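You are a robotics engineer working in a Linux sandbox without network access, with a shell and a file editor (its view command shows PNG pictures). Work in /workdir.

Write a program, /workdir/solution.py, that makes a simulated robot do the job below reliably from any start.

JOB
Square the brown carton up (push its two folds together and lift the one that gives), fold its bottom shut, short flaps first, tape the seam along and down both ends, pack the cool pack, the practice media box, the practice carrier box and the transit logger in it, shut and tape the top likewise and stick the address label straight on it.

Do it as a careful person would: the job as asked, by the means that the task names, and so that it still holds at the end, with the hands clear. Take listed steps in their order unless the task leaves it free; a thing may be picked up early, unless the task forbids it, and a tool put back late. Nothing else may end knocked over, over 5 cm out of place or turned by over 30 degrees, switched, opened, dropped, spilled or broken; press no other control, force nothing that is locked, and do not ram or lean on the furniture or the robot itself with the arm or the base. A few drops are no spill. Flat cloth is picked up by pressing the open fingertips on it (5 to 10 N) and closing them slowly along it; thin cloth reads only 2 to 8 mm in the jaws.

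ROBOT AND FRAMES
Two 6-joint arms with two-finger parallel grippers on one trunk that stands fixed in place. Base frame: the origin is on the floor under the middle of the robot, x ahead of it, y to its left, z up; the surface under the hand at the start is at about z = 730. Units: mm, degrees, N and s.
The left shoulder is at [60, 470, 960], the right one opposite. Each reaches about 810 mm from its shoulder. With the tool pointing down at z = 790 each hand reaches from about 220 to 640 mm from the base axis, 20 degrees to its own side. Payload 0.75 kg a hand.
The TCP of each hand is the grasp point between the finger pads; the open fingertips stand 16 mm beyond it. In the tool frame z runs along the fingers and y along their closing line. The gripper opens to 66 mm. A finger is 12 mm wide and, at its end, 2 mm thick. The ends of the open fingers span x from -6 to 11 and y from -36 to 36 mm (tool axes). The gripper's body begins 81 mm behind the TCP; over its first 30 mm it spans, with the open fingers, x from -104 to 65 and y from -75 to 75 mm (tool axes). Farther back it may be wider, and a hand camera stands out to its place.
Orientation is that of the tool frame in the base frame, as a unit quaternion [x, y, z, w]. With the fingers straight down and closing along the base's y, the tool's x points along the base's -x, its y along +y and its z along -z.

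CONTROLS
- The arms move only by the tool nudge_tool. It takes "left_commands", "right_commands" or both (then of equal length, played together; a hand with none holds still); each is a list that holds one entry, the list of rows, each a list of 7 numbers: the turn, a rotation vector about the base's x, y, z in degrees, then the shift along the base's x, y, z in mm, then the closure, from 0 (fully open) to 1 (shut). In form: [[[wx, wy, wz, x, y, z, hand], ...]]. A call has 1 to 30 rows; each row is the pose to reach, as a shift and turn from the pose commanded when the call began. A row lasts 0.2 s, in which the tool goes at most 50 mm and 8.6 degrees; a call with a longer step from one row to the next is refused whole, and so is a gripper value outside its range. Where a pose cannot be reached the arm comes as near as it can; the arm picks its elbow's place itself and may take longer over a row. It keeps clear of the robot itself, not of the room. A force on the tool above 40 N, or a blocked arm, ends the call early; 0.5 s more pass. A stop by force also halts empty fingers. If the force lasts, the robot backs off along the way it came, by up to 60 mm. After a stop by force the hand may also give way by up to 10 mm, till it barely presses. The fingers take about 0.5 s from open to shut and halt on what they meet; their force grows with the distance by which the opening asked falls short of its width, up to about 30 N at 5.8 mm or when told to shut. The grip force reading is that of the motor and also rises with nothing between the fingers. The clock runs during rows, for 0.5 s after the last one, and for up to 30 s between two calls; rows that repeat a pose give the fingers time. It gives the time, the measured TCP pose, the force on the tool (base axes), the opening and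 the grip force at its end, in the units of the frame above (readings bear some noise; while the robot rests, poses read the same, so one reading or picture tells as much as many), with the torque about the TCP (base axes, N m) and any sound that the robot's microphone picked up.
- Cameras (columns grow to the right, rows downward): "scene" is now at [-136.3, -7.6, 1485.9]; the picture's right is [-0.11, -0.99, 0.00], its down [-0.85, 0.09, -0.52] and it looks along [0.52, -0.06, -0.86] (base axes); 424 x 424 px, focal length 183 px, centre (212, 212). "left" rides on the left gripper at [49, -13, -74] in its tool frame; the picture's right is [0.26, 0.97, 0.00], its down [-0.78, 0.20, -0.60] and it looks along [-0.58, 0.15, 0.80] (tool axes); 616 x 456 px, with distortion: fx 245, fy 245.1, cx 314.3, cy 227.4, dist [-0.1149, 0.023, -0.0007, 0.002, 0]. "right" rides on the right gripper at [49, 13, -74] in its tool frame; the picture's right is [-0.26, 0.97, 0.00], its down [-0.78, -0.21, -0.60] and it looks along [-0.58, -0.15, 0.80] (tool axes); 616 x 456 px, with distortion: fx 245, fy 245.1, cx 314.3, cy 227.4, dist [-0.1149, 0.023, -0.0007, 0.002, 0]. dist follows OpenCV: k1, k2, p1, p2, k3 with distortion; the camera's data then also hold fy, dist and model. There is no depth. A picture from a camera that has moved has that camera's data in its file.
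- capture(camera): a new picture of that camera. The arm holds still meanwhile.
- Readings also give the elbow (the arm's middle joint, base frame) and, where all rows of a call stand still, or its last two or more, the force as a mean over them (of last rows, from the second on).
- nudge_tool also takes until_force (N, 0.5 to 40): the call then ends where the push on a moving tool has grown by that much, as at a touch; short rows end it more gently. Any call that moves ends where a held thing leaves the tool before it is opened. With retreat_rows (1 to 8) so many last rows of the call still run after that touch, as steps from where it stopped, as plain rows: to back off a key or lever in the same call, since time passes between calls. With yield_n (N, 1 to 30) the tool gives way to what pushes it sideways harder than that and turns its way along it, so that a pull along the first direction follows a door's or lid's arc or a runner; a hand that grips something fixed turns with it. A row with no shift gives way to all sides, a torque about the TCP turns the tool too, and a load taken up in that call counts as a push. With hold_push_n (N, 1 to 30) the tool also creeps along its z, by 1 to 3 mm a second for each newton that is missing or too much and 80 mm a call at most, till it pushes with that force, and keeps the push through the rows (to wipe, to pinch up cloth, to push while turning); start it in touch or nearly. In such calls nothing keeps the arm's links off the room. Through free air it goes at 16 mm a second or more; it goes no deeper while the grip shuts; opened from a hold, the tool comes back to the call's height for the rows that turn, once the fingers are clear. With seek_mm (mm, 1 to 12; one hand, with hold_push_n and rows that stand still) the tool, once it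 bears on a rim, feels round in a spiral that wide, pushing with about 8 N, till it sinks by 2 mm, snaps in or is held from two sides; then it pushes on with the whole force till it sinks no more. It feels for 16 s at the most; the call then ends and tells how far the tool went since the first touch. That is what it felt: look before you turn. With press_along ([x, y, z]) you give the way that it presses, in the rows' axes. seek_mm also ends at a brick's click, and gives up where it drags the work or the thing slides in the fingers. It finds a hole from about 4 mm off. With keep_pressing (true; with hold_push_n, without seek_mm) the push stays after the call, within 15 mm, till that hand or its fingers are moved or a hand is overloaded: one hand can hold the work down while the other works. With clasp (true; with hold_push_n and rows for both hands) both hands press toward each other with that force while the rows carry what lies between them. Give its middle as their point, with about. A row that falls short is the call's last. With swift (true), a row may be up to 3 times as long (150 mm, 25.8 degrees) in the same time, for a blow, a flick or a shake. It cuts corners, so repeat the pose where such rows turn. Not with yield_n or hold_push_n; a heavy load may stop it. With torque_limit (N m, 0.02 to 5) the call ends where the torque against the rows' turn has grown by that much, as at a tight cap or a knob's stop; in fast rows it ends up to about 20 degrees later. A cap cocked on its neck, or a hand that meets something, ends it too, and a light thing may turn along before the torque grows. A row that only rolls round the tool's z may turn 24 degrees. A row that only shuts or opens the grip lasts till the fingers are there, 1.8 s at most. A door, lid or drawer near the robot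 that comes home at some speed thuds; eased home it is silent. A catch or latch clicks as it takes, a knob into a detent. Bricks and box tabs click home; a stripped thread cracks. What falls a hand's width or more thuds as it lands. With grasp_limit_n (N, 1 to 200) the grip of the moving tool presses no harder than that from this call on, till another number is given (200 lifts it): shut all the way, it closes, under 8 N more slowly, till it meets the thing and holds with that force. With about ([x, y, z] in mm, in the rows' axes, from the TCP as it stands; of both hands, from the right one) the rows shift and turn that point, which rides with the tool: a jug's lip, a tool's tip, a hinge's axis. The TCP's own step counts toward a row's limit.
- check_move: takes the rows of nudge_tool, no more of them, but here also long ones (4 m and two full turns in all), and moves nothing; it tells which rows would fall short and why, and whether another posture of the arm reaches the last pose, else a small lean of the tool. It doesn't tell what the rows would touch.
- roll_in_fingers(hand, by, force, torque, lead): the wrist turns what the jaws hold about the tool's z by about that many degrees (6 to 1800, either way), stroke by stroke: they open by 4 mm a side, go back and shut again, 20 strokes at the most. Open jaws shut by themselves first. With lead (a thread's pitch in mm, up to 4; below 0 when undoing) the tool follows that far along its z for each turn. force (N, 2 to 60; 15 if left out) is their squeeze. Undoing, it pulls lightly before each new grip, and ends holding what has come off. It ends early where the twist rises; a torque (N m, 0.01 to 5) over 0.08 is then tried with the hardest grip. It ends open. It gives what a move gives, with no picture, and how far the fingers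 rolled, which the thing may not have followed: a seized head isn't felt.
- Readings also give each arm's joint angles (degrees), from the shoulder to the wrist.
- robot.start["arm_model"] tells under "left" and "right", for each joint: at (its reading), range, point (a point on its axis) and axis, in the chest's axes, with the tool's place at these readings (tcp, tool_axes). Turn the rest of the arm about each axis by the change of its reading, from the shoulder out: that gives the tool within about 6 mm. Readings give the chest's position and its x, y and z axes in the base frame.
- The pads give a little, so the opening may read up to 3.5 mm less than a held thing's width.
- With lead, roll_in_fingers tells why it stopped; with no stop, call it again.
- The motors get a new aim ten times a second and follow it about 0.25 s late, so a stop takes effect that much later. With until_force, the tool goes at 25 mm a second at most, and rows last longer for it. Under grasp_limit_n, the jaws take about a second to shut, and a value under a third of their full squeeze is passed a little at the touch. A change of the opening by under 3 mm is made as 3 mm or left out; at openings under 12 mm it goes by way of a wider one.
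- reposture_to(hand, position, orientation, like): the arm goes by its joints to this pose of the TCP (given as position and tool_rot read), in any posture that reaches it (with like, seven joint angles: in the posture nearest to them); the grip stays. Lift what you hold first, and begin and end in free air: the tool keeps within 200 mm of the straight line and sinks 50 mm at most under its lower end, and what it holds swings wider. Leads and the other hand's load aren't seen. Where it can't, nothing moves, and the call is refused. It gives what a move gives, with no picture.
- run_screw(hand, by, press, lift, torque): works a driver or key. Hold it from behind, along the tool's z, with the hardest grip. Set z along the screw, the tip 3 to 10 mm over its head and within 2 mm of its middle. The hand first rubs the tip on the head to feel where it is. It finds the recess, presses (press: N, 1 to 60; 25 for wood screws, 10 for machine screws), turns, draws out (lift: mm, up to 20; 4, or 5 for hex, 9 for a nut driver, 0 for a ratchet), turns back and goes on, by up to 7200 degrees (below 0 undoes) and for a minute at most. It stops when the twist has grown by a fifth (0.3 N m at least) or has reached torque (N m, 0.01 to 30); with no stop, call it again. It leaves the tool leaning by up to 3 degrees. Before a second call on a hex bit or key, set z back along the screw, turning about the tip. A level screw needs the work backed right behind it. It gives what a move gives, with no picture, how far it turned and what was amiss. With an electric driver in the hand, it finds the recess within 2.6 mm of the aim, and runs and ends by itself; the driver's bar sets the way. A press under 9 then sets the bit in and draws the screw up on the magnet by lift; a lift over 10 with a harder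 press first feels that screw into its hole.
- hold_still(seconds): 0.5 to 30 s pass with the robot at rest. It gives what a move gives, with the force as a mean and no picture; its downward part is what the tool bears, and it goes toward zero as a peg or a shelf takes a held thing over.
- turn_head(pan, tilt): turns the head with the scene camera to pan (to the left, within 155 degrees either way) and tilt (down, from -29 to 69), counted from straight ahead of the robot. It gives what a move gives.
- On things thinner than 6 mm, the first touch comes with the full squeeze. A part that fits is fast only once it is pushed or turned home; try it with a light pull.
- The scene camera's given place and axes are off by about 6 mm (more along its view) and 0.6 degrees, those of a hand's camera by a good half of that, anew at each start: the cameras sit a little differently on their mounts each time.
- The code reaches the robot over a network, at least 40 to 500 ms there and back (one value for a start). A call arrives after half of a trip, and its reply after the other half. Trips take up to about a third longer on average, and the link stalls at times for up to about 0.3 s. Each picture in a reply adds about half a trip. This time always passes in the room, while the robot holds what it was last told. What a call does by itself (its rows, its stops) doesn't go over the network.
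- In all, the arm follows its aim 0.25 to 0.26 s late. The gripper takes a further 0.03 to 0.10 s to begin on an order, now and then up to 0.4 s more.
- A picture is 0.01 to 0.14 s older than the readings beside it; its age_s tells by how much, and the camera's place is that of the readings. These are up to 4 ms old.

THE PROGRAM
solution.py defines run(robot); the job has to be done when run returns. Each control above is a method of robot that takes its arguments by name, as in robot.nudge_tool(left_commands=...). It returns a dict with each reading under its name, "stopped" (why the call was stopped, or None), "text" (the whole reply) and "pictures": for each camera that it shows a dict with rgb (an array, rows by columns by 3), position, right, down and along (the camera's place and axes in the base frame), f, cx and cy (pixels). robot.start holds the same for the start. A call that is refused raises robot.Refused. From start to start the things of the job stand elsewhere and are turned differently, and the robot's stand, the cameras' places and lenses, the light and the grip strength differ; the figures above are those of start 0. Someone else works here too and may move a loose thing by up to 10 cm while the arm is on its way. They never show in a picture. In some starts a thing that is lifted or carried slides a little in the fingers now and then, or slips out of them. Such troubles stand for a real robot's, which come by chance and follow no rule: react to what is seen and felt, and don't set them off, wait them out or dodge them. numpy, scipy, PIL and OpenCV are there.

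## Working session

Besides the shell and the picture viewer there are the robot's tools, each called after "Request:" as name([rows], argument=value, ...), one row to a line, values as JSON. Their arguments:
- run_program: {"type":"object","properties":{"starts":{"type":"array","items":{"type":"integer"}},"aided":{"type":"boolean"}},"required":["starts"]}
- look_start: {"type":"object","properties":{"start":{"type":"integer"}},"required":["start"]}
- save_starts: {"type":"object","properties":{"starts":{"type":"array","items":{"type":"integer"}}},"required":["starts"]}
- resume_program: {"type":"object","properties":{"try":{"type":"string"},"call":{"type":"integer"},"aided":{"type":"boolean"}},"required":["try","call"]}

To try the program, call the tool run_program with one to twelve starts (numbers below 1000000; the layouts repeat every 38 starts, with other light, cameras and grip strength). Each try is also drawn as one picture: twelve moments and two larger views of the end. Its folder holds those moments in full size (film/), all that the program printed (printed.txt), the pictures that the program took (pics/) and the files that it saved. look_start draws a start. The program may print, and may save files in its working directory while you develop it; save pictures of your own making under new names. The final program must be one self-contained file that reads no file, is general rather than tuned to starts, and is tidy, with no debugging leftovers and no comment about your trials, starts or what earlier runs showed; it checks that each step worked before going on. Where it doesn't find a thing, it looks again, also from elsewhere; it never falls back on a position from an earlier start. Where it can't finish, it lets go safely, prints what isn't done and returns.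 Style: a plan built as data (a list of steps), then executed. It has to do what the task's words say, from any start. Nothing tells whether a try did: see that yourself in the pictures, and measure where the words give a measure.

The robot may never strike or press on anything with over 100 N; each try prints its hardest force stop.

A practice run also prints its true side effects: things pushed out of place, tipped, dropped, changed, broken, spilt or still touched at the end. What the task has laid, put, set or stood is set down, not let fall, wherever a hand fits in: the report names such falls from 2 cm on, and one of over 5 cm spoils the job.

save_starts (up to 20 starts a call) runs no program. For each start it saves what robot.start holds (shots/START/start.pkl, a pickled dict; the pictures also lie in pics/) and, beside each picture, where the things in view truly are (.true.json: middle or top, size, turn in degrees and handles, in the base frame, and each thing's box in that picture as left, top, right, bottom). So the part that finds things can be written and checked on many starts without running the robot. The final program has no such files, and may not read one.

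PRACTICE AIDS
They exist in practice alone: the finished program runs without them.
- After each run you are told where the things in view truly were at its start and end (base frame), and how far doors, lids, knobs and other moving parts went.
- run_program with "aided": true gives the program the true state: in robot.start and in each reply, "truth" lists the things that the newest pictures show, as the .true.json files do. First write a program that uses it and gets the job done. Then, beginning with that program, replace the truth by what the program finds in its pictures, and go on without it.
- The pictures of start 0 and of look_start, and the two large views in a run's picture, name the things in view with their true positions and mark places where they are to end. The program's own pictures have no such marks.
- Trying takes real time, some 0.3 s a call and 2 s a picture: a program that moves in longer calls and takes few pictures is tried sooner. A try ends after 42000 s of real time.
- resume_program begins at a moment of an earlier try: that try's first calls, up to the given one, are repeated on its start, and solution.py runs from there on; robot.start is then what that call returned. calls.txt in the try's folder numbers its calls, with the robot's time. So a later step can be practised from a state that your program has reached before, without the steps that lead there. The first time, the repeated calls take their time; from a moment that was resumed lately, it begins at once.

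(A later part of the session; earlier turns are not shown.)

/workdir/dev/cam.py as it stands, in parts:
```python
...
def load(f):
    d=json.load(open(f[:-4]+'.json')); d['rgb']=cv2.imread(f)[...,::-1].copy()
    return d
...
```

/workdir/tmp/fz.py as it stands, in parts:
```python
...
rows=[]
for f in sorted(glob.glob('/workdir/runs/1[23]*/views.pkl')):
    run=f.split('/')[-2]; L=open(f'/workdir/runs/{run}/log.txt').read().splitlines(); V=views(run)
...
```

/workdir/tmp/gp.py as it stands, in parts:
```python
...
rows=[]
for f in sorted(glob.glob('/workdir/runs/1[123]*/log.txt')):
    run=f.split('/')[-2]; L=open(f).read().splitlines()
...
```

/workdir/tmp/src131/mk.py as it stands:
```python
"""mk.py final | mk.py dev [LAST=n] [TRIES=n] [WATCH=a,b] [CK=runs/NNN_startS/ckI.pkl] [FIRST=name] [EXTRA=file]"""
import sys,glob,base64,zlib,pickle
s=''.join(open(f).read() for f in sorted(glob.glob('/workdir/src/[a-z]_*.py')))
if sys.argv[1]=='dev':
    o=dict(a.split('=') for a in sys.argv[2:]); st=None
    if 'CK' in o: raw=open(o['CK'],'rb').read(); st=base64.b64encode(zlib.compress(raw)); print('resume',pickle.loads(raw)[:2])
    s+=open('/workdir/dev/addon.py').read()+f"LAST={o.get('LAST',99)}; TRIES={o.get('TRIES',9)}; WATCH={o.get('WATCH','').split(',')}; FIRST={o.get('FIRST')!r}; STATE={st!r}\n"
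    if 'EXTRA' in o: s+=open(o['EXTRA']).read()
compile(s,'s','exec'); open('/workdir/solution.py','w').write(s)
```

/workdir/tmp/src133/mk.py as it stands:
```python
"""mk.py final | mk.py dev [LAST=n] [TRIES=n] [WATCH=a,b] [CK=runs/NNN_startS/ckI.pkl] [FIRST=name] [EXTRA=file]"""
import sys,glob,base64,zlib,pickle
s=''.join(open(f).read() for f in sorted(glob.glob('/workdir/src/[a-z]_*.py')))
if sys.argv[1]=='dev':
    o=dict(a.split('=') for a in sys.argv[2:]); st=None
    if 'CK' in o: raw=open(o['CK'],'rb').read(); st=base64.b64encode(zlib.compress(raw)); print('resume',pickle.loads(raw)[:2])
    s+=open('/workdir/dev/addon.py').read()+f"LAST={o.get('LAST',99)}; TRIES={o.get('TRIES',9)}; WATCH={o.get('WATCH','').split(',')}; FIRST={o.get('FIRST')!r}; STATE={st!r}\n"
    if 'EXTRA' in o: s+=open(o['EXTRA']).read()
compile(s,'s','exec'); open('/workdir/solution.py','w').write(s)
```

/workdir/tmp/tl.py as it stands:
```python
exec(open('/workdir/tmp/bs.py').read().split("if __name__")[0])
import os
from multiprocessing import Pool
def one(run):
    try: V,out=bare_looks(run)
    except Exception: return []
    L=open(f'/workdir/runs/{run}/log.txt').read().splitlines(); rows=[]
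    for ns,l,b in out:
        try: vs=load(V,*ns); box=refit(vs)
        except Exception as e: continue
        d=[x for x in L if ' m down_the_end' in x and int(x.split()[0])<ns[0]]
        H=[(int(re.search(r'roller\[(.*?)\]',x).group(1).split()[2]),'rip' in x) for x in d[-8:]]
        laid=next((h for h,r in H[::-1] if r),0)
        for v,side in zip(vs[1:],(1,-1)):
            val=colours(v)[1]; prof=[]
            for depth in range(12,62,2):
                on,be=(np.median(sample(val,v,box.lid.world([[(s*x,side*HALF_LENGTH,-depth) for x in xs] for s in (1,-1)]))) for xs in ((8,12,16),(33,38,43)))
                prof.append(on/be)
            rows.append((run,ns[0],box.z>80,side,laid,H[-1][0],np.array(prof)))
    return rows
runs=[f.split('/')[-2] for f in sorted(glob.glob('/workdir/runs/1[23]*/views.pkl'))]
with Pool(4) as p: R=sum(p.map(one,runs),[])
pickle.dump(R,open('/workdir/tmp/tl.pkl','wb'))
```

Request:
run_program(starts=[380,368,376,379,385,371,351,344], aided=true)

```text
start 380: the program ran to its end; ended at 1158 s after 726 calls; force stops 0; side effects: none; picture: runs/137_start380/film.png
truly, at the start (base frame, mm): brown carton middle [492.0, 32.0, 732.0], turned -122.0 degrees; cool pack middle [496.0, 266.0, 742.0], turned -81.0 degrees; brown carton inside top [454.0, 56.0, 808.0], turned -122.0 degrees; practice media box middle [362.0, 320.0, 749.0], turned 135.0 degrees; practice carrier box middle [357.0, 445.0, 743.0], turned -161.0 degrees; transit logger middle [515.0, 377.0, 739.0], turned 26.0 degrees; address label middle [343.0, -519.0, 806.0], turned -62.0 degrees; brown carton back bottom flap middle [337.0, -47.0, 741.0], turned to 0.0 degrees (shut 90.0, open 0.0); brown carton back wall middle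 [412.0, -95.0, 741.0], turned to 178.0 degrees (shut 90.0, open 0.0); brown carton back top flap middle [487.0, -142.0, 741.0], turned to 0.0 degrees (shut 90.0, open 0.0); brown carton front bottom flap middle [417.0, 79.0, 732.0], turned to 0.0 degrees (shut 90.0, open 0.0); brown carton left bottom flap middle [439.0, 107.0, 738.0], turned to 0.0 degrees (shut 90.0, open 0.0); brown carton left wall middle [511.0, 61.0, 738.0], turned to 2.0 degrees (shut 90.0, open 0.0); brown carton front top flap middle [567.0, -16.0, 732.0], turned to 0.0 degrees (shut 90.0, open 0.0); brown carton left top flap middle [583.0, 16.0, 738.0], turned to 0.0 degrees (shut 90.0, open 0.0); blue tape gun middle [487.0, -341.0, 759.0], turned 5.0 degrees
truly, at the end (base frame, mm): brown carton middle [493.0, -88.0, 782.0], turned -68.0 degrees; address label middle [412.0, -123.0, 835.0], turned 23.0 degrees; label feeder middle [366.0, -507.0, 767.0], turned -62.0 degrees; blue tape gun middle [489.0, -343.0, 759.0], turned 4.0 degrees; brown carton right top flap middle [450.0, -185.0, 829.0], turned to 90.0 degrees (shut 90.0, open 0.0); brown carton right wall middle [464.0, -221.0, 782.0], turned to 89.7 degrees (shut 90.0, open 0.0); brown carton back top flap middle [386.0, -132.0, 833.0], turned to 90.3 degrees (shut 90.0, open 0.0); brown carton back wall middle [351.0, -146.0, 782.0], turned to 90.3 degrees (shut 90.0, open 0.0); brown carton front top flap middle [458.0, -102.0, 833.0], turned to 90.2 degrees (shut 90.0, open 0.0); brown carton left wall middle [380.0, -13.0, 782.0], turned to 89.7 degrees (shut 90.0, open 0.0); brown carton left top flap middle [394.0, -49.0, 829.0], turned to 90.0 degrees (shut 90.0, open 0.0)
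truly, parts that move: brown carton back bottom flap turns from 90 (shut) to 0 (open) degrees: 0 at the start, 0 to 90.3 on the way, 90 at the end; brown carton back wall turns from 90 (shut) to 0 (open) degrees: 178 at the start, 45 to 178 on the way, 90.3 at the end; brown carton back top flap turns from 90 (shut) to 0 (open) degrees: 0 at the start, -31.5 to 90.3 on the way, 90.3 at the end; brown carton front bottom flap turns from 90 (shut) to 0 (open) degrees: 0 at the start, 0 to 90.3 on the way, 90 at the end; brown carton left bottom flap turns from 90 (shut) to 0 (open) degrees: 0 at the start, 0 to 108.6 on the way, 89.7 at the end; brown carton left wall turns from 90 (shut) to 0 (open) degrees: 2 at the start, 2 to 135 on the way, 89.7 at the end; brown carton front top flap turns from 90 (shut) to 0 (open) degrees: 0 at the start, -41.5 to 90.3 on the way, 90.2 at the end; brown carton left top flap turns from 90 (shut) to 0 (open) degrees: 0 at the start, 0 to 110 on the way, 90 at the end

start 368: the program ran to its end; ended at 1269 s after 748 calls; force stops 0; side effects: none; picture: runs/137_start368/film.png
truly, at the start (base frame, mm): brown carton middle [357.0, -13.0, 732.0], turned -111.0 degrees; cool pack middle [511.0, 271.0, 742.0], turned 74.0 degrees; brown carton inside top [316.0, 3.0, 808.0], turned -111.0 degrees; practice media box middle [246.0, 290.0, 749.0], turned -65.0 degrees; practice carrier box middle [378.0, 310.0, 743.0], turned -31.0 degrees; transit logger middle [353.0, 428.0, 739.0], turned 170.0 degrees; address label middle [268.0, -515.0, 806.0], turned -107.0 degrees; brown carton left wall middle [370.0, 20.0, 738.0], turned to 2.0 degrees (shut 90.0, open 0.0); brown carton left top flap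 middle [449.0, -10.0, 738.0], turned to 0.0 degrees (shut 90.0, open 0.0); brown carton front top flap middle [440.0, -45.0, 732.0], turned to 0.0 degrees (shut 90.0, open 0.0); brown carton left bottom flap middle [291.0, 50.0, 738.0], turned to 0.0 degrees (shut 90.0, open 0.0); brown carton front bottom flap middle [274.0, 19.0, 732.0], turned to 0.0 degrees (shut 90.0, open 0.0); brown carton back wall middle [304.0, -153.0, 741.0], turned to 178.0 degrees (shut 90.0, open 0.0); brown carton back top flap middle [386.0, -185.0, 741.0], turned to 0.0 degrees (shut 90.0, open 0.0); brown carton back bottom flap middle [221.0, -121.0, 741.0], turned to 0.0 degrees (shut 90.0, open 0.0); blue tape gun middle [399.0, -346.0, 759.0], turned 8.0 degrees
truly, at the end (base frame, mm): brown carton middle [501.0, -85.0, 782.0], turned -66.0 degrees; address label middle [417.0, -121.0, 835.0], turned 25.0 degrees; label feeder middle [292.0, -524.0, 767.0], turned -106.0 degrees; blue tape gun middle [401.0, -345.0, 759.0], turned 8.0 degrees; brown carton right top flap middle [460.0, -184.0, 829.0], turned to 89.9 degrees (shut 90.0, open 0.0); brown carton right wall middle [476.0, -219.0, 782.0], turned to 89.6 degrees (shut 90.0, open 0.0); brown carton back top flap middle [396.0, -132.0, 833.0], turned to 90.3 degrees (shut 90.0, open 0.0); brown carton back wall middle [361.0, -148.0, 782.0], turned to 90.4 degrees (shut 90.0, open 0.0); brown carton front top flap middle [466.0, -101.0, 833.0], turned to 90.3 degrees (shut 90.0, open 0.0); brown carton left wall middle [386.0, -14.0, 782.0], turned to 89.6 degrees (shut 90.0, open 0.0); brown carton left top flap middle [402.0, -49.0, 829.0], turned to 89.9 degrees (shut 90.0, open 0.0)
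truly, parts that move: brown carton left wall turns from 90 (shut) to 0 (open) degrees: 2 at the start, 2 to 135 on the way, 89.6 at the end; brown carton left top flap turns from 90 (shut) to 0 (open) degrees: 0 at the start, 0 to 108.7 on the way, 89.9 at the end; brown carton front top flap turns from 90 (shut) to 0 (open) degrees: 0 at the start, -42 to 90.3 on the way, 90.3 at the end; brown carton left bottom flap turns from 90 (shut) to 0 (open) degrees: 0 at the start, 0 to 109 on the way, 89.7 at the end; brown carton front bottom flap turns from 90 (shut) to 0 (open) degrees: 0 at the start, 0 to 90.3 on the way, 90 at the end; brown carton back wall turns from 90 (shut) to 0 (open) degrees: 178 at the start, 45 to 178 on the way, 90.4 at the end; brown carton back top flap turns from 90 (shut) to 0 (open) degrees: 0 at the start, -30.1 to 90.3 on the way, 90.3 at the end; brown carton back bottom flap turns from 90 (shut) to 0 (open) degrees: 0 at the start, -0.1 to 90.3 on the way, 90 at the end

start 376: the program ran to its end; ended at 1321 s after 754 calls; force stops 0; side effects: none; picture: runs/137_start376/film.png
truly, at the start (base frame, mm): brown carton middle [338.0, -17.0, 732.0], turned -79.0 degrees; cool pack middle [579.0, 264.0, 742.0], turned 68.0 degrees; brown carton inside top [294.0, -25.0, 808.0], turned -79.0 degrees; practice media box middle [322.0, 231.0, 749.0], turned -158.0 degrees; practice carrier box middle [471.0, 179.0, 743.0], turned -83.0 degrees; transit logger middle [410.0, 428.0, 739.0], turned -52.0 degrees; address label middle [400.0, -549.0, 806.0], turned -116.0 degrees; brown carton back wall middle [366.0, -164.0, 741.0], turned to 178.0 degrees (shut 90.0, open 0.0); brown carton left wall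 middle [331.0, 18.0, 738.0], turned to 2.0 degrees (shut 90.0, open 0.0); brown carton back bottom flap middle [278.0, -181.0, 741.0], turned to 0.0 degrees (shut 90.0, open 0.0); brown carton front bottom flap middle [250.0, -33.0, 732.0], turned to 0.0 degrees (shut 90.0, open 0.0); brown carton left bottom flap middle [248.0, 2.0, 738.0], turned to 0.0 degrees (shut 90.0, open 0.0); brown carton back top flap middle [453.0, -148.0, 741.0], turned to 0.0 degrees (shut 90.0, open 0.0); brown carton front top flap middle [425.0, 0.0, 732.0], turned to 0.0 degrees (shut 90.0, open 0.0); brown carton left top flap middle [415.0, 33.0, 738.0], turned to 0.0 degrees (shut 90.0, open 0.0); blue tape gun middle [418.0, -373.0, 759.0], turned 6.0 degrees
truly, at the end (base frame, mm): brown carton middle [484.0, -85.0, 782.0], turned -67.0 degrees; address label middle [397.0, -129.0, 835.0], turned 23.0 degrees; label feeder middle [423.0, -561.0, 767.0], turned -116.0 degrees; blue tape gun middle [419.0, -373.0, 759.0], turned 5.0 degrees; brown carton right top flap middle [442.0, -184.0, 829.0], turned to 89.9 degrees (shut 90.0, open 0.0); brown carton right wall middle [458.0, -219.0, 782.0], turned to 89.2 degrees (shut 90.0, open 0.0); brown carton back top flap middle [379.0, -132.0, 833.0], turned to 90.2 degrees (shut 90.0, open 0.0); brown carton back wall middle [343.0, -147.0, 782.0], turned to 90.8 degrees (shut 90.0, open 0.0); brown carton front top flap middle [449.0, -100.0, 833.0], turned to 90.3 degrees (shut 90.0, open 0.0); brown carton left wall middle [370.0, -14.0, 782.0], turned to 89.2 degrees (shut 90.0, open 0.0); brown carton left top flap middle [385.0, -48.0, 829.0], turned to 89.9 degrees (shut 90.0, open 0.0)
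truly, parts that move: brown carton back wall turns from 90 (shut) to 0 (open) degrees: 178 at the start, 45 to 178 on the way, 90.8 at the end; brown carton left wall turns from 90 (shut) to 0 (open) degrees: 2 at the start, 2 to 135 on the way, 89.2 at the end; brown carton back bottom flap turns from 90 (shut) to 0 (open) degrees: 0 at the start, 0 to 90.3 on the way, 90 at the end; brown carton front bottom flap turns from 90 (shut) to 0 (open) degrees: 0 at the start, 0 to 90.3 on the way, 90 at the end; brown carton left bottom flap turns from 90 (shut) to 0 (open) degrees: 0 at the start, 0 to 108.5 on the way, 89.7 at the end; brown carton back top flap turns from 90 (shut) to 0 (open) degrees: 0 at the start, -29.4 to 90.3 on the way, 90.2 at the end; brown carton front top flap turns from 90 (shut) to 0 (open) degrees: 0 at the start, -43.9 to 90.3 on the way, 90.3 at the end; brown carton left top flap turns from 90 (shut) to 0 (open) degrees: 0 at the start, -0.1 to 115.4 on the way, 89.9 at the end

start 379: the program ran to its end; ended at 1406 s after 800 calls; force stops 0; side effects: none; picture: runs/137_start379/film.png
truly, at the start (base frame, mm): cool pack middle [315.0, 151.0, 742.0], turned 40.0 degrees; brown carton inside top [324.0, -98.0, 808.0], turned -1.0 degrees; practice media box middle [288.0, 334.0, 749.0], turned 33.0 degrees; practice carrier box middle [456.0, 153.0, 743.0], turned 1.0 degrees; transit logger middle [523.0, 295.0, 739.0], turned -35.0 degrees; address label middle [318.0, -597.0, 806.0], turned -101.0 degrees; brown carton front bottom flap middle [323.0, -142.0, 732.0], turned to 0.0 degrees (shut 90.0, open 0.0); brown carton left bottom flap middle [288.0, -137.0, 738.0], turned to 0.0 degrees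 (shut 90.0, open 0.0); brown carton back bottom flap middle [473.0, -146.0, 741.0], turned to 0.0 degrees (shut 90.0, open 0.0); blue tape gun middle [376.0, -351.0, 759.0], turned -1.0 degrees; brown carton left wall middle [290.0, -52.0, 738.0], turned to 2.0 degrees (shut 90.0, open 0.0); brown carton back wall middle [475.0, -57.0, 741.0], turned to 178.0 degrees (shut 90.0, open 0.0); brown carton left top flap middle [292.0, 33.0, 738.0], turned to 0.0 degrees (shut 90.0, open 0.0); brown carton front top flap middle [327.0, 36.0, 732.0], turned to 0.0 degrees (shut 90.0, open 0.0); brown carton back top flap middle [477.0, 32.0, 741.0], turned to 0.0 degrees (shut 90.0, open 0.0); carton leaflet middle [707.0, -206.0, 863.0], turned -89.0 degrees
truly, at the end (base frame, mm): brown carton middle [493.0, -87.0, 782.0], turned -67.0 degrees; address label middle [413.0, -125.0, 835.0], turned 23.0 degrees; label feeder middle [344.0, -602.0, 767.0], turned -101.0 degrees; blue tape gun middle [383.0, -351.0, 759.0], turned -1.0 degrees; brown carton right top flap middle [452.0, -186.0, 829.0], turned to 89.9 degrees (shut 90.0, open 0.0); brown carton right wall middle [467.0, -221.0, 782.0], turned to 89.7 degrees (shut 90.0, open 0.0); brown carton back top flap middle [387.0, -134.0, 833.0], turned to 90.3 degrees (shut 90.0, open 0.0); brown carton back wall middle [352.0, -149.0, 782.0], turned to 90.3 degrees (shut 90.0, open 0.0); brown carton front top flap middle [458.0, -103.0, 833.0], turned to 90.2 degrees (shut 90.0, open 0.0); brown carton left wall middle [378.0, -16.0, 782.0], turned to 89.7 degrees (shut 90.0, open 0.0); brown carton left top flap middle [393.0, -50.0, 829.0], turned to 89.9 degrees (shut 90.0, open 0.0)
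truly, parts that move: brown carton front bottom flap turns from 90 (shut) to 0 (open) degrees: 0 at the start, 0 to 90.3 on the way, 90 at the end; brown carton left bottom flap turns from 90 (shut) to 0 (open) degrees: 0 at the start, 0 to 108.7 on the way, 89.7 at the end; brown carton back bottom flap turns from 90 (shut) to 0 (open) degrees: 0 at the start, 0 to 90.3 on the way, 90 at the end; brown carton left wall turns from 90 (shut) to 0 (open) degrees: 2 at the start, 2 to 135 on the way, 89.7 at the end; brown carton back wall turns from 90 (shut) to 0 (open) degrees: 178 at the start, 45 to 178 on the way, 90.3 at the end; brown carton left top flap turns from 90 (shut) to 0 (open) degrees: 0 at the start, 0 to 109 on the way, 89.9 at the end; brown carton front top flap turns from 90 (shut) to 0 (open) degrees: 0 at the start, -38.6 to 90.3 on the way, 90.2 at the end; brown carton back top flap turns from 90 (shut) to 0 (open) degrees: 0 at the start, -34.2 to 90.3 on the way, 90.3 at the end
open the flat carton: neither fold gave

start 385: the program ran to its end; ended at 1092 s after 761 calls; force stops 0; side effects: none; picture: runs/137_start385/film.png
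truly, at the start (base frame, mm): brown carton middle [395.0, 20.0, 732.0], turned -128.0 degrees; cool pack middle [336.0, 263.0, 742.0], turned 77.0 degrees; brown carton inside top [360.0, 47.0, 808.0], turned -128.0 degrees; practice media box middle [299.0, 378.0, 749.0], turned -179.0 degrees; practice carrier box middle [446.0, 400.0, 743.0], turned 143.0 degrees; transit logger middle [549.0, 200.0, 739.0], turned 53.0 degrees; address label middle [340.0, -515.0, 806.0], turned -71.0 degrees; brown carton back wall middle [304.0, -99.0, 741.0], turned to 178.0 degrees (shut 90.0, open 0.0); brown carton back top flap middle [374.0, -153.0, 741.0], turned to 0.0 degrees (shut 90.0, open 0.0); brown carton back bottom flap middle [233.0, -45.0, 741.0], turned to 0.0 degrees (shut 90.0, open 0.0); brown carton front top flap middle [466.0, -35.0, 732.0], turned to 0.0 degrees (shut 90.0, open 0.0); brown carton left wall middle [417.0, 47.0, 738.0], turned to 2.0 degrees (shut 90.0, open 0.0); brown carton left top flap middle [484.0, -4.0, 738.0], turned to 0.0 degrees (shut 90.0, open 0.0); brown carton front bottom flap middle [325.0, 74.0, 732.0], turned to 0.0 degrees (shut 90.0, open 0.0); brown carton left bottom flap middle [349.0, 99.0, 738.0], turned to 0.0 degrees (shut 90.0, open 0.0); blue tape gun middle [441.0, -334.0, 759.0], turned 3.0 degrees
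truly, at the end (base frame, mm): brown carton middle [493.0, -83.0, 782.0], turned -69.0 degrees; address label middle [400.0, -104.0, 835.0], turned 22.0 degrees; label feeder middle [365.0, -506.0, 767.0], turned -71.0 degrees; blue tape gun middle [448.0, -338.0, 759.0], turned 3.0 degrees; brown carton right top flap middle [447.0, -181.0, 829.0], turned to 89.9 degrees (shut 90.0, open 0.0); brown carton right wall middle [461.0, -217.0, 782.0], turned to 88.8 degrees (shut 90.0, open 0.0); brown carton back top flap middle [386.0, -127.0, 833.0], turned to 90.2 degrees (shut 90.0, open 0.0); brown carton back wall middle [350.0, -140.0, 782.0], turned to 91.2 degrees (shut 90.0, open 0.0); brown carton front top flap middle [457.0, -97.0, 833.0], turned to 90.2 degrees (shut 90.0, open 0.0); brown carton left wall middle [382.0, -7.0, 782.0], turned to 88.8 degrees (shut 90.0, open 0.0); brown carton left top flap middle [396.0, -43.0, 829.0], turned to 89.9 degrees (shut 90.0, open 0.0)
truly, parts that move: brown carton back wall turns from 90 (shut) to 0 (open) degrees: 178 at the start, 45 to 178 on the way, 91.2 at the end; brown carton back top flap turns from 90 (shut) to 0 (open) degrees: 0 at the start, -30.2 to 90.3 on the way, 90.2 at the end; brown carton back bottom flap turns from 90 (shut) to 0 (open) degrees: 0 at the start, 0 to 90.3 on the way, 90 at the end; brown carton front top flap turns from 90 (shut) to 0 (open) degrees: 0 at the start, -36.9 to 90.3 on the way, 90.2 at the end; brown carton left wall turns from 90 (shut) to 0 (open) degrees: 2 at the start, 2 to 135 on the way, 88.8 at the end; brown carton left top flap turns from 90 (shut) to 0 (open) degrees: 0 at the start, 0 to 108.9 on the way, 89.9 at the end; brown carton front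 bottom flap turns from 90 (shut) to 0 (open) degrees: 0 at the start, 0 to 90.3 on the way, 90 at the end; brown carton left bottom flap turns from 90 (shut) to 0 (open) degrees: 0 at the start, 0 to 108.6 on the way, 89.7 at the end

start 371: the program ran to its end; ended at 1028 s after 697 calls; force stops 0; side effects: none; picture: runs/137_start371/film.png
truly, at the start (base frame, mm): brown carton middle [415.0, -19.0, 732.0], turned -79.0 degrees; cool pack middle [342.0, 149.0, 742.0], turned -174.0 degrees; brown carton inside top [372.0, -28.0, 808.0], turned -79.0 degrees; practice media box middle [539.0, 380.0, 749.0], turned 63.0 degrees; practice carrier box middle [595.0, 198.0, 743.0], turned -178.0 degrees; transit logger middle [428.0, 376.0, 739.0], turned 137.0 degrees; address label middle [451.0, -553.0, 806.0], turned -90.0 degrees; brown carton left wall middle [409.0, 15.0, 738.0], turned to 2.0 degrees (shut 90.0, open 0.0); brown carton left top flap middle [492.0, 32.0, 738.0], turned to 0.0 degrees (shut 90.0, open 0.0); brown carton left bottom flap middle [325.0, -1.0, 738.0], turned to 0.0 degrees (shut 90.0, open 0.0); brown carton front bottom flap middle [328.0, -36.0, 732.0], turned to 0.0 degrees (shut 90.0, open 0.0); brown carton back bottom flap middle [357.0, -183.0, 741.0], turned to 0.0 degrees (shut 90.0, open 0.0); brown carton back wall middle [444.0, -166.0, 741.0], turned to 178.0 degrees (shut 90.0, open 0.0); brown carton front top flap middle [503.0, -2.0, 732.0], turned to 0.0 degrees (shut 90.0, open 0.0); brown carton back top flap middle [532.0, -149.0, 741.0], turned to 0.0 degrees (shut 90.0, open 0.0); blue tape gun middle [441.0, -365.0, 759.0], turned 13.0 degrees
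truly, at the end (base frame, mm): brown carton middle [491.0, -92.0, 782.0], turned -70.0 degrees; address label middle [405.0, -123.0, 835.0], turned 21.0 degrees; label feeder middle [477.0, -553.0, 767.0], turned -90.0 degrees; blue tape gun middle [448.0, -364.0, 759.0], turned 13.0 degrees; brown carton right top flap middle [445.0, -189.0, 829.0], turned to 89.9 degrees (shut 90.0, open 0.0); brown carton right wall middle [458.0, -225.0, 782.0], turned to 89.0 degrees (shut 90.0, open 0.0); brown carton back top flap middle [384.0, -134.0, 833.0], turned to 90.3 degrees (shut 90.0, open 0.0); brown carton back wall middle [348.0, -147.0, 782.0], turned to 91.0 degrees (shut 90.0, open 0.0); brown carton front top flap middle [456.0, -105.0, 833.0], turned to 90.2 degrees (shut 90.0, open 0.0); brown carton left wall middle [381.0, -14.0, 782.0], turned to 89.0 degrees (shut 90.0, open 0.0); brown carton left top flap middle [395.0, -50.0, 829.0], turned to 89.9 degrees (shut 90.0, open 0.0)
truly, parts that move: brown carton left wall turns from 90 (shut) to 0 (open) degrees: 2 at the start, 2 to 135 on the way, 89 at the end; brown carton left top flap turns from 90 (shut) to 0 (open) degrees: 0 at the start, 0 to 109.3 on the way, 89.9 at the end; brown carton left bottom flap turns from 90 (shut) to 0 (open) degrees: 0 at the start, 0 to 108.9 on the way, 89.7 at the end; brown carton front bottom flap turns from 90 (shut) to 0 (open) degrees: 0 at the start, 0 to 90.3 on the way, 90 at the end; brown carton back bottom flap turns from 90 (shut) to 0 (open) degrees: 0 at the start, 0 to 90.3 on the way, 90 at the end; brown carton back wall turns from 90 (shut) to 0 (open) degrees: 178 at the start, 45 to 178 on the way, 91 at the end; brown carton front top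 flap turns from 90 (shut) to 0 (open) degrees: 0 at the start, -41.8 to 90.3 on the way, 90.2 at the end; brown carton back top flap turns from 90 (shut) to 0 (open) degrees: 0 at the start, -31.2 to 90.3 on the way, 90.3 at the end

start 351: the program ran to its end; ended at 1275 s after 767 calls; force stops 1, the hardest at 40 N; side effects: none; picture: runs/137_start351/film.png
truly, at the start (base frame, mm): brown carton middle [435.0, -31.0, 732.0], turned -120.0 degrees; cool pack middle [320.0, 210.0, 742.0], turned -83.0 degrees; brown carton inside top [396.0, -8.0, 808.0], turned -120.0 degrees; practice media box middle [487.0, 405.0, 749.0], turned -81.0 degrees; practice carrier box middle [431.0, 213.0, 743.0], turned -57.0 degrees; transit logger middle [633.0, 275.0, 739.0], turned -65.0 degrees; address label middle [419.0, -577.0, 806.0], turned -114.0 degrees; brown carton left bottom flap middle [379.0, 42.0, 738.0], turned to 0.0 degrees (shut 90.0, open 0.0); brown carton back bottom flap middle [283.0, -116.0, 741.0], turned to 0.0 degrees (shut 90.0, open 0.0); brown carton back wall middle [360.0, -160.0, 741.0], turned to 178.0 degrees (shut 90.0, open 0.0); brown carton front bottom flap middle [358.0, 14.0, 732.0], turned to 0.0 degrees (shut 90.0, open 0.0); brown carton back top flap middle [437.0, -205.0, 741.0], turned to 0.0 degrees (shut 90.0, open 0.0); brown carton left wall middle [453.0, 0.0, 738.0], turned to 2.0 degrees (shut 90.0, open 0.0); brown carton front top flap middle [512.0, -75.0, 732.0], turned to 0.0 degrees (shut 90.0, open 0.0); brown carton left top flap middle [526.0, -43.0, 738.0], turned to 0.0 degrees (shut 90.0, open 0.0); blue tape gun middle [473.0, -366.0, 759.0], turned 24.0 degrees
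truly, at the end (base frame, mm): brown carton middle [490.0, -85.0, 782.0], turned -68.0 degrees; address label middle [409.0, -123.0, 835.0], turned 23.0 degrees; label feeder middle [443.0, -588.0, 767.0], turned -114.0 degrees; blue tape gun middle [478.0, -365.0, 759.0], turned 23.0 degrees; brown carton right top flap middle [446.0, -184.0, 829.0], turned to 89.9 degrees (shut 90.0, open 0.0); brown carton right wall middle [461.0, -219.0, 782.0], turned to 88.0 degrees (shut 90.0, open 0.0); brown carton back top flap middle [385.0, -132.0, 833.0], turned to 90.2 degrees (shut 90.0, open 0.0); brown carton back wall middle [349.0, -147.0, 782.0], turned to 92.0 degrees (shut 90.0, open 0.0); brown carton front top flap middle [454.0, -99.0, 833.0], turned to 90.2 degrees (shut 90.0, open 0.0); brown carton left wall middle [378.0, -12.0, 782.0], turned to 88.0 degrees (shut 90.0, open 0.0); brown carton left top flap middle [393.0, -47.0, 829.0], turned to 89.9 degrees (shut 90.0, open 0.0)
truly, parts that move: brown carton left bottom flap turns from 90 (shut) to 0 (open) degrees: 0 at the start, 0 to 108.7 on the way, 89.7 at the end; brown carton back bottom flap turns from 90 (shut) to 0 (open) degrees: 0 at the start, 0 to 90.3 on the way, 90 at the end; brown carton back wall turns from 90 (shut) to 0 (open) degrees: 178 at the start, 45 to 178 on the way, 92 at the end; brown carton front bottom flap turns from 90 (shut) to 0 (open) degrees: 0 at the start, 0 to 90.3 on the way, 90 at the end; brown carton back top flap turns from 90 (shut) to 0 (open) degrees: 0 at the start, -31.2 to 90.3 on the way, 90.2 at the end; brown carton left wall turns from 90 (shut) to 0 (open) degrees: 2 at the start, 2 to 135 on the way, 88 at the end; brown carton front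 top flap turns from 90 (shut) to 0 (open) degrees: 0 at the start, -41.8 to 90.3 on the way, 90.2 at the end; brown carton left top flap turns from 90 (shut) to 0 (open) degrees: 0 at the start, 0 to 109.6 on the way, 89.9 at the end

start 344: the program ran to its end; ended at 1225 s after 798 calls; force stops 0; side effects: none; picture: runs/137_start344/film.png
truly, at the start (base frame, mm): brown carton middle [466.0, -104.0, 732.0], turned -77.0 degrees; cool pack middle [318.0, 231.0, 742.0], turned -24.0 degrees; brown carton inside top [422.0, -114.0, 808.0], turned -77.0 degrees; practice media box middle [299.0, 386.0, 749.0], turned -38.0 degrees; practice carrier box middle [470.0, 138.0, 743.0], turned -60.0 degrees; transit logger middle [577.0, 158.0, 739.0], turned -137.0 degrees; address label middle [409.0, -614.0, 806.0], turned -103.0 degrees; brown carton back bottom flap middle [413.0, -270.0, 741.0], turned to 0.0 degrees (shut 90.0, open 0.0); brown carton front bottom flap middle [379.0, -124.0, 732.0], turned to 0.0 degrees (shut 90.0, open 0.0); brown carton left bottom flap middle [375.0, -89.0, 738.0], turned to 0.0 degrees (shut 90.0, open 0.0); brown carton left wall middle [458.0, -70.0, 738.0], turned to 2.0 degrees (shut 90.0, open 0.0); brown carton back wall middle [500.0, -250.0, 741.0], turned to 178.0 degrees (shut 90.0, open 0.0); brown carton left top flap middle [541.0, -51.0, 738.0], turned to 0.0 degrees (shut 90.0, open 0.0); blue tape gun middle [446.0, -441.0, 759.0], turned -7.0 degrees; brown carton back top flap middle [586.0, -230.0, 741.0], turned to 0.0 degrees (shut 90.0, open 0.0); brown carton front top flap middle [552.0, -84.0, 732.0], turned to 0.0 degrees (shut 90.0, open 0.0)
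truly, at the end (base frame, mm): brown carton middle [498.0, -85.0, 782.0], turned -67.0 degrees; address label middle [405.0, -118.0, 835.0], turned 21.0 degrees; blue tape gun middle [446.0, -442.0, 759.0], turned -7.0 degrees; label feeder middle [434.0, -620.0, 767.0], turned -103.0 degrees; brown carton right top flap middle [456.0, -183.0, 829.0], turned to 90.0 degrees (shut 90.0, open 0.0); brown carton right wall middle [471.0, -218.0, 782.0], turned to 89.8 degrees (shut 90.0, open 0.0); brown carton back top flap middle [392.0, -130.0, 833.0], turned to 90.3 degrees (shut 90.0, open 0.0); brown carton back wall middle [357.0, -145.0, 782.0], turned to 90.2 degrees (shut 90.0, open 0.0); brown carton front top flap middle [463.0, -100.0, 833.0], turned to 90.3 degrees (shut 90.0, open 0.0); brown carton left wall middle [384.0, -12.0, 782.0], turned to 89.8 degrees (shut 90.0, open 0.0); brown carton left top flap middle [399.0, -47.0, 829.0], turned to 90.0 degrees (shut 90.0, open 0.0)
truly, parts that move: brown carton back bottom flap turns from 90 (shut) to 0 (open) degrees: 0 at the start, 0 to 90.3 on the way, 90 at the end; brown carton front bottom flap turns from 90 (shut) to 0 (open) degrees: 0 at the start, 0 to 90.3 on the way, 90 at the end; brown carton left bottom flap turns from 90 (shut) to 0 (open) degrees: 0 at the start, 0 to 109 on the way, 89.7 at the end; brown carton left wall turns from 90 (shut) to 0 (open) degrees: 2 at the start, 2 to 135 on the way, 89.8 at the end; brown carton back wall turns from 90 (shut) to 0 (open) degrees: 178 at the start, 45 to 178 on the way, 90.2 at the end; brown carton left top flap turns from 90 (shut) to 0 (open) degrees: 0 at the start, 0 to 109.1 on the way, 90 at the end; brown carton back top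 flap turns from 90 (shut) to 0 (open) degrees: 0 at the start, -29.2 to 90.3 on the way, 90.3 at the end; brown carton front top flap turns from 90 (shut) to 0 (open) degrees: 0 at the start, -43.2 to 90.3 on the way, 90.3 at the end
open the flat carton: neither fold gave
```

```bash
cd /workdir && sed 's#runs/1\[23\]\*#runs/137*#' tmp/fz.py > tmp/fz2.py && python3 tmp/fz2.py | cut -c1-50; sed 's#runs/1\[23\]\*#runs/137*#' tmp/tl.py > tmp/tl2.py && python3 tmp/tl2.py && python3 - <<'E'
import pickle,numpy as np
R=pickle.load(open('/workdir/tmp/tl.pkl','rb')); D=np.arange(12,62,2)
print(len(R),np.round(sorted(r[6][D<=50].min() for r in R)[:6],2))
E
sed 's#runs/1\[123\]\*#runs/137*#' tmp/gp.py > tmp/gp2.py && python3 tmp/gp2.py; grep -h -B1 -A1 "STOP" runs/137_start351/log.txt | cut -c1-150; grep -h "^== 23" runs/137*/log.txt | wc -l
rm -rf tmp/src137; cp -r src tmp/src137; python3 src/mk.py final && cp solution.py tmp/final138.py; diff tmp/final134.py solution.py | grep '^>' | cut -c1-150; awk 'length>140' solution.py
```

```text
bottom k dx dy dz drop rx ry rz  first
4 [   1.     0.     5.4    4.5   -3.1  191.    -2.
3 [   1.     1.     5.5    0.    -4.9  190.3   -4.
1 [   1.     2.     8.1    3.7   -3.7  189.    -4.
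8 [   0.     0.     5.7    0.8   -5.5  190.5   -1.
32 [1.32 1.4  1.4  1.42 1.43 1.45]
cool pack level [(0, 13)]
cool pack rolled [(3, 1)]
practice media box level [(-1, 14)]
practice media box rolled [(2, 1)]
practice carrier box level [(-1, 13)]
practice carrier box rolled []
transit logger level [(-1, 4), (0, 7)]
transit logger rolled [(2, 2)]
137_start344 transit logger 2 2 -12 3 573 164 44
137_start351 transit logger 2 2 -12 40 637 275 115
137_start368 practice media box 3 2 12 41 240 291 295
137_start376 cool pack 3 3 -12 -46 589 260 67
  gun [-1.1  1.6] [4 5 4] T[0 0 11 1 -1]
  STOP 654 stopped in row 3 (right hand): the force on the tool passed its limit at 40 N (the readings are from after the stop); the commanded pose is
656 1063 m insist:1840 l[60 91 5]e[0 -1 3]g0F[4 -2 22] r[23 287 58]e[0 0 0]g20 rip roller[-7 123 -42] 
8
>         self.undone = []
> HANDY_YAWS = 45, 90  # at which the wrist gets a leaning hand onto an item
>         if roll:  # a last resort, for rolled jaws hold the item askew
>             room = min(room - 3.6, 0.5)
>         rated.append((room - 0.05 * abs(grasp.lean) + 0.01 * reach, room, place, grasp, pose))
> def move_aside(job, item, keep_clear, yaws=(0, 45, 90, 135)):
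>         return min(*gaps, 20) + 0.1 * min(gaps[0], 40) - 0.01 * abs(place.x - 420) + 2 * (place.yaw in HANDY_YAWS)
>     spots = itertools.product(range(310, 571, 20), range(230, int(job.table_edge), 15), yaws)
>         job.undone.append(f"set the {item.name} down (it has fallen into the carton)")
>     if easiest(job, item, [(job.places[item], grasp) for grasp in grasps])[0] < 2:
>         move_aside(job, item, working_room(job)[:1], HANDY_YAWS)
>         self.rig.move(self.at(-WALL - 16, -47), speed=12, turn=3)
>         self.rig.move(self.at(2 - WALL, -47, force=(3, 0)), speed=3)
>         for z, push in ((-47, 7.5), (-43, 8.5), (-40, 9.5), (-37, 10.5), (-35, 12)):
>     depths = (12, 22, 32, 40) + (42, 44, 46) * (job.attempt < 2)  # in the end, a slightly short tail will do
>     spots += [([ends[side]], side * HALF_LENGTH, -depth) for side in ends for depth in depths]
>             job.undone += [step.name for step in PLAN[index:]]
>             break
>     print("Not done: " + "; ".join(job.undone) if job.undone else "Done.")
```

Request:
run_program(starts=[387,388,389,390,391,392,393,394,395,396,397,398])

```text
start 387: the program ran to its end; ended at 1214 s after 732 calls; force stops 0; side effects: none; picture: runs/138_start387/film.png
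truly, at the start (base frame, mm): brown carton middle [372.0, -43.0, 732.0], turned -71.0 degrees; cool pack middle [378.0, 202.0, 742.0], turned -176.0 degrees; brown carton inside top [330.0, -57.0, 808.0], turned -71.0 degrees; practice media box middle [381.0, 320.0, 749.0], turned 180.0 degrees; practice carrier box middle [560.0, 77.0, 743.0], turned 175.0 degrees; transit logger middle [506.0, 422.0, 739.0], turned -51.0 degrees; address label middle [382.0, -541.0, 806.0], turned -91.0 degrees; brown carton left top flap middle [441.0, 18.0, 738.0], turned to 0.0 degrees (shut 90.0, open 0.0); brown carton back bottom flap middle [335.0, -213.0, 741.0], turned to 0.0 degrees (shut 90.0, open 0.0); brown carton left wall middle [361.0, -9.0, 738.0], turned to 2.0 degrees (shut 90.0, open 0.0); brown carton back wall middle [420.0, -185.0, 741.0], turned to 178.0 degrees (shut 90.0, open 0.0); brown carton front bottom flap middle [288.0, -71.0, 732.0], turned to 0.0 degrees (shut 90.0, open 0.0); brown carton front top flap middle [456.0, -14.0, 732.0], turned to 0.0 degrees (shut 90.0, open 0.0); brown carton left bottom flap middle [280.0, -36.0, 738.0], turned to 0.0 degrees (shut 90.0, open 0.0); brown carton back top flap middle [504.0, -156.0, 741.0], turned to 0.0 degrees (shut 90.0, open 0.0); blue tape gun middle [460.0, -375.0, 759.0], turned 2.0 degrees
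truly, at the end (base frame, mm): brown carton middle [490.0, -85.0, 782.0], turned -69.0 degrees; address label middle [411.0, -123.0, 835.0], turned 22.0 degrees; label feeder middle [408.0, -542.0, 767.0], turned -91.0 degrees; blue tape gun middle [463.0, -375.0, 759.0], turned 2.0 degrees; brown carton right top flap middle [445.0, -185.0, 829.0], turned to 90.0 degrees (shut 90.0, open 0.0); brown carton right wall middle [460.0, -220.0, 782.0], turned to 87.7 degrees (shut 90.0, open 0.0); brown carton back top flap middle [384.0, -132.0, 833.0], turned to 90.3 degrees (shut 90.0, open 0.0); brown carton back wall middle [349.0, -146.0, 782.0], turned to 92.3 degrees (shut 90.0, open 0.0); brown carton front top flap middle [454.0, -99.0, 833.0], turned to 90.2 degrees (shut 90.0, open 0.0); brown carton left wall middle [378.0, -11.0, 782.0], turned to 87.7 degrees (shut 90.0, open 0.0); brown carton left top flap middle [394.0, -46.0, 829.0], turned to 90.0 degrees (shut 90.0, open 0.0)
truly, parts that move: brown carton left top flap turns from 90 (shut) to 0 (open) degrees: 0 at the start, 0 to 108.8 on the way, 90 at the end; brown carton back bottom flap turns from 90 (shut) to 0 (open) degrees: 0 at the start, 0 to 90.3 on the way, 90 at the end; brown carton left wall turns from 90 (shut) to 0 (open) degrees: 2 at the start, 2 to 135 on the way, 87.7 at the end; brown carton back wall turns from 90 (shut) to 0 (open) degrees: 178 at the start, 45 to 178 on the way, 92.3 at the end; brown carton front bottom flap turns from 90 (shut) to 0 (open) degrees: 0 at the start, 0 to 90.3 on the way, 90 at the end; brown carton front top flap turns from 90 (shut) to 0 (open) degrees: 0 at the start, -44.4 to 90.3 on the way, 90.2 at the end; brown carton left bottom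 flap turns from 90 (shut) to 0 (open) degrees: 0 at the start, 0 to 108.3 on the way, 89.7 at the end; brown carton back top flap turns from 90 (shut) to 0 (open) degrees: 0 at the start, -29.6 to 90.3 on the way, 90.3 at the end
Done.

start 388: the program ran to its end; ended at 1071 s after 734 calls; force stops 0; side effects: none; picture: runs/138_start388/film.png
truly, at the start (base frame, mm): brown carton middle [291.0, 33.0, 732.0], turned -81.0 degrees; cool pack middle [427.0, 391.0, 742.0], turned 11.0 degrees; brown carton inside top [247.0, 26.0, 808.0], turned -81.0 degrees; practice media box middle [261.0, 434.0, 749.0], turned 133.0 degrees; practice carrier box middle [345.0, 239.0, 743.0], turned 42.0 degrees; transit logger middle [484.0, 134.0, 739.0], turned -47.0 degrees; address label middle [268.0, -507.0, 806.0], turned -110.0 degrees; brown carton back wall middle [315.0, -115.0, 741.0], turned to 178.0 degrees (shut 90.0, open 0.0); brown carton left wall middle [286.0, 67.0, 738.0], turned to 2.0 degrees (shut 90.0, open 0.0); brown carton back bottom flap middle [228.0, -129.0, 741.0], turned to 0.0 degrees (shut 90.0, open 0.0); brown carton front bottom flap middle [204.0, 18.0, 732.0], turned to 0.0 degrees (shut 90.0, open 0.0); brown carton left bottom flap middle [202.0, 54.0, 738.0], turned to 0.0 degrees (shut 90.0, open 0.0); brown carton back top flap middle [403.0, -101.0, 741.0], turned to 0.0 degrees (shut 90.0, open 0.0); brown carton front top flap middle [379.0, 47.0, 732.0], turned to 0.0 degrees (shut 90.0, open 0.0); brown carton left top flap middle [369.0, 81.0, 738.0], turned to 0.0 degrees (shut 90.0, open 0.0)
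truly, at the end (base frame, mm): brown carton middle [492.0, -87.0, 782.0], turned -68.0 degrees; address label middle [406.0, -118.0, 835.0], turned 21.0 degrees; label feeder middle [292.0, -516.0, 767.0], turned -110.0 degrees; blue tape gun middle [438.0, -336.0, 759.0], turned 0.0 degrees; brown carton right top flap middle [448.0, -184.0, 829.0], turned to 90.0 degrees (shut 90.0, open 0.0); brown carton right wall middle [462.0, -219.0, 782.0], turned to 89.6 degrees (shut 90.0, open 0.0); brown carton back top flap middle [385.0, -130.0, 833.0], turned to 90.3 degrees (shut 90.0, open 0.0); brown carton back wall middle [349.0, -144.0, 782.0], turned to 90.4 degrees (shut 90.0, open 0.0); brown carton front top flap middle [457.0, -101.0, 833.0], turned to 90.3 degrees (shut 90.0, open 0.0); brown carton left wall middle [380.0, -11.0, 782.0], turned to 89.6 degrees (shut 90.0, open 0.0); brown carton left top flap middle [394.0, -46.0, 829.0], turned to 90.0 degrees (shut 90.0, open 0.0)
truly, parts that move: brown carton back wall turns from 90 (shut) to 0 (open) degrees: 178 at the start, 45 to 178 on the way, 90.4 at the end; brown carton left wall turns from 90 (shut) to 0 (open) degrees: 2 at the start, 2 to 135 on the way, 89.6 at the end; brown carton back bottom flap turns from 90 (shut) to 0 (open) degrees: 0 at the start, 0 to 90.3 on the way, 90 at the end; brown carton front bottom flap turns from 90 (shut) to 0 (open) degrees: 0 at the start, 0 to 90.3 on the way, 90 at the end; brown carton left bottom flap turns from 90 (shut) to 0 (open) degrees: 0 at the start, 0 to 108.5 on the way, 89.7 at the end; brown carton back top flap turns from 90 (shut) to 0 (open) degrees: 0 at the start, -32.5 to 90.3 on the way, 90.3 at the end; brown carton front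 top flap turns from 90 (shut) to 0 (open) degrees: 0 at the start, -43.8 to 90.3 on the way, 90.3 at the end; brown carton left top flap turns from 90 (shut) to 0 (open) degrees: 0 at the start, 0 to 115.8 on the way, 90 at the end
pack the practice media box: stopped in row 5 (left hand): the held thing left the tool
Done.

start 389: the program ran to its end; ended at 1279 s after 705 calls; force stops 0; side effects: none; picture: runs/138_start389/film.png
truly, at the start (base frame, mm): cool pack middle [320.0, 210.0, 742.0], turned -83.0 degrees; brown carton inside top [396.0, -8.0, 808.0], turned -120.0 degrees; practice media box middle [487.0, 405.0, 749.0], turned -81.0 degrees; practice carrier box middle [431.0, 213.0, 743.0], turned -57.0 degrees; transit logger middle [633.0, 275.0, 739.0], turned -65.0 degrees; address label middle [419.0, -577.0, 806.0], turned -114.0 degrees; brown carton back bottom flap middle [283.0, -116.0, 741.0], turned to 0.0 degrees (shut 90.0, open 0.0); brown carton left bottom flap middle [379.0, 42.0, 738.0], turned to 0.0 degrees (shut 90.0, open 0.0); brown carton back wall middle [360.0, -160.0, 741.0], turned to 178.0 degrees (shut 90.0, open 0.0); brown carton front bottom flap middle [358.0, 14.0, 732.0], turned to 0.0 degrees (shut 90.0, open 0.0); brown carton left wall middle [453.0, 0.0, 738.0], turned to 2.0 degrees (shut 90.0, open 0.0); brown carton back top flap middle [437.0, -205.0, 741.0], turned to 0.0 degrees (shut 90.0, open 0.0); brown carton front top flap middle [512.0, -75.0, 732.0], turned to 0.0 degrees (shut 90.0, open 0.0); brown carton left top flap middle [526.0, -43.0, 738.0], turned to 0.0 degrees (shut 90.0, open 0.0); blue tape gun middle [473.0, -366.0, 759.0], turned 24.0 degrees
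truly, at the end (base frame, mm): brown carton middle [489.0, -85.0, 782.0], turned -67.0 degrees; address label middle [409.0, -121.0, 835.0], turned 25.0 degrees; label feeder middle [443.0, -588.0, 767.0], turned -113.0 degrees; blue tape gun middle [479.0, -366.0, 759.0], turned 25.0 degrees; brown carton right top flap middle [447.0, -184.0, 829.0], turned to 90.0 degrees (shut 90.0, open 0.0); brown carton right wall middle [463.0, -219.0, 782.0], turned to 88.8 degrees (shut 90.0, open 0.0); brown carton back top flap middle [384.0, -133.0, 833.0], turned to 90.3 degrees (shut 90.0, open 0.0); brown carton back wall middle [349.0, -147.0, 782.0], turned to 91.2 degrees (shut 90.0, open 0.0); brown carton front top flap middle [454.0, -100.0, 833.0], turned to 90.2 degrees (shut 90.0, open 0.0); brown carton left wall middle [375.0, -13.0, 782.0], turned to 88.8 degrees (shut 90.0, open 0.0); brown carton left top flap middle [391.0, -48.0, 829.0], turned to 90.0 degrees (shut 90.0, open 0.0)
truly, parts that move: brown carton back bottom flap turns from 90 (shut) to 0 (open) degrees: 0 at the start, 0 to 90.3 on the way, 90 at the end; brown carton left bottom flap turns from 90 (shut) to 0 (open) degrees: 0 at the start, 0 to 108.4 on the way, 89.7 at the end; brown carton back wall turns from 90 (shut) to 0 (open) degrees: 178 at the start, 45 to 178 on the way, 91.2 at the end; brown carton front bottom flap turns from 90 (shut) to 0 (open) degrees: 0 at the start, 0 to 90.3 on the way, 90 at the end; brown carton left wall turns from 90 (shut) to 0 (open) degrees: 2 at the start, 2 to 135 on the way, 88.8 at the end; brown carton back top flap turns from 90 (shut) to 0 (open) degrees: 0 at the start, -30.1 to 90.3 on the way, 90.3 at the end; brown carton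 front top flap turns from 90 (shut) to 0 (open) degrees: 0 at the start, -38.7 to 90.3 on the way, 90.2 at the end; brown carton left top flap turns from 90 (shut) to 0 (open) degrees: 0 at the start, 0 to 109.2 on the way, 90 at the end
Done.

start 390: the program ran to its end; ended at 1145 s after 692 calls; force stops 0; side effects: none; picture: runs/138_start390/film.png
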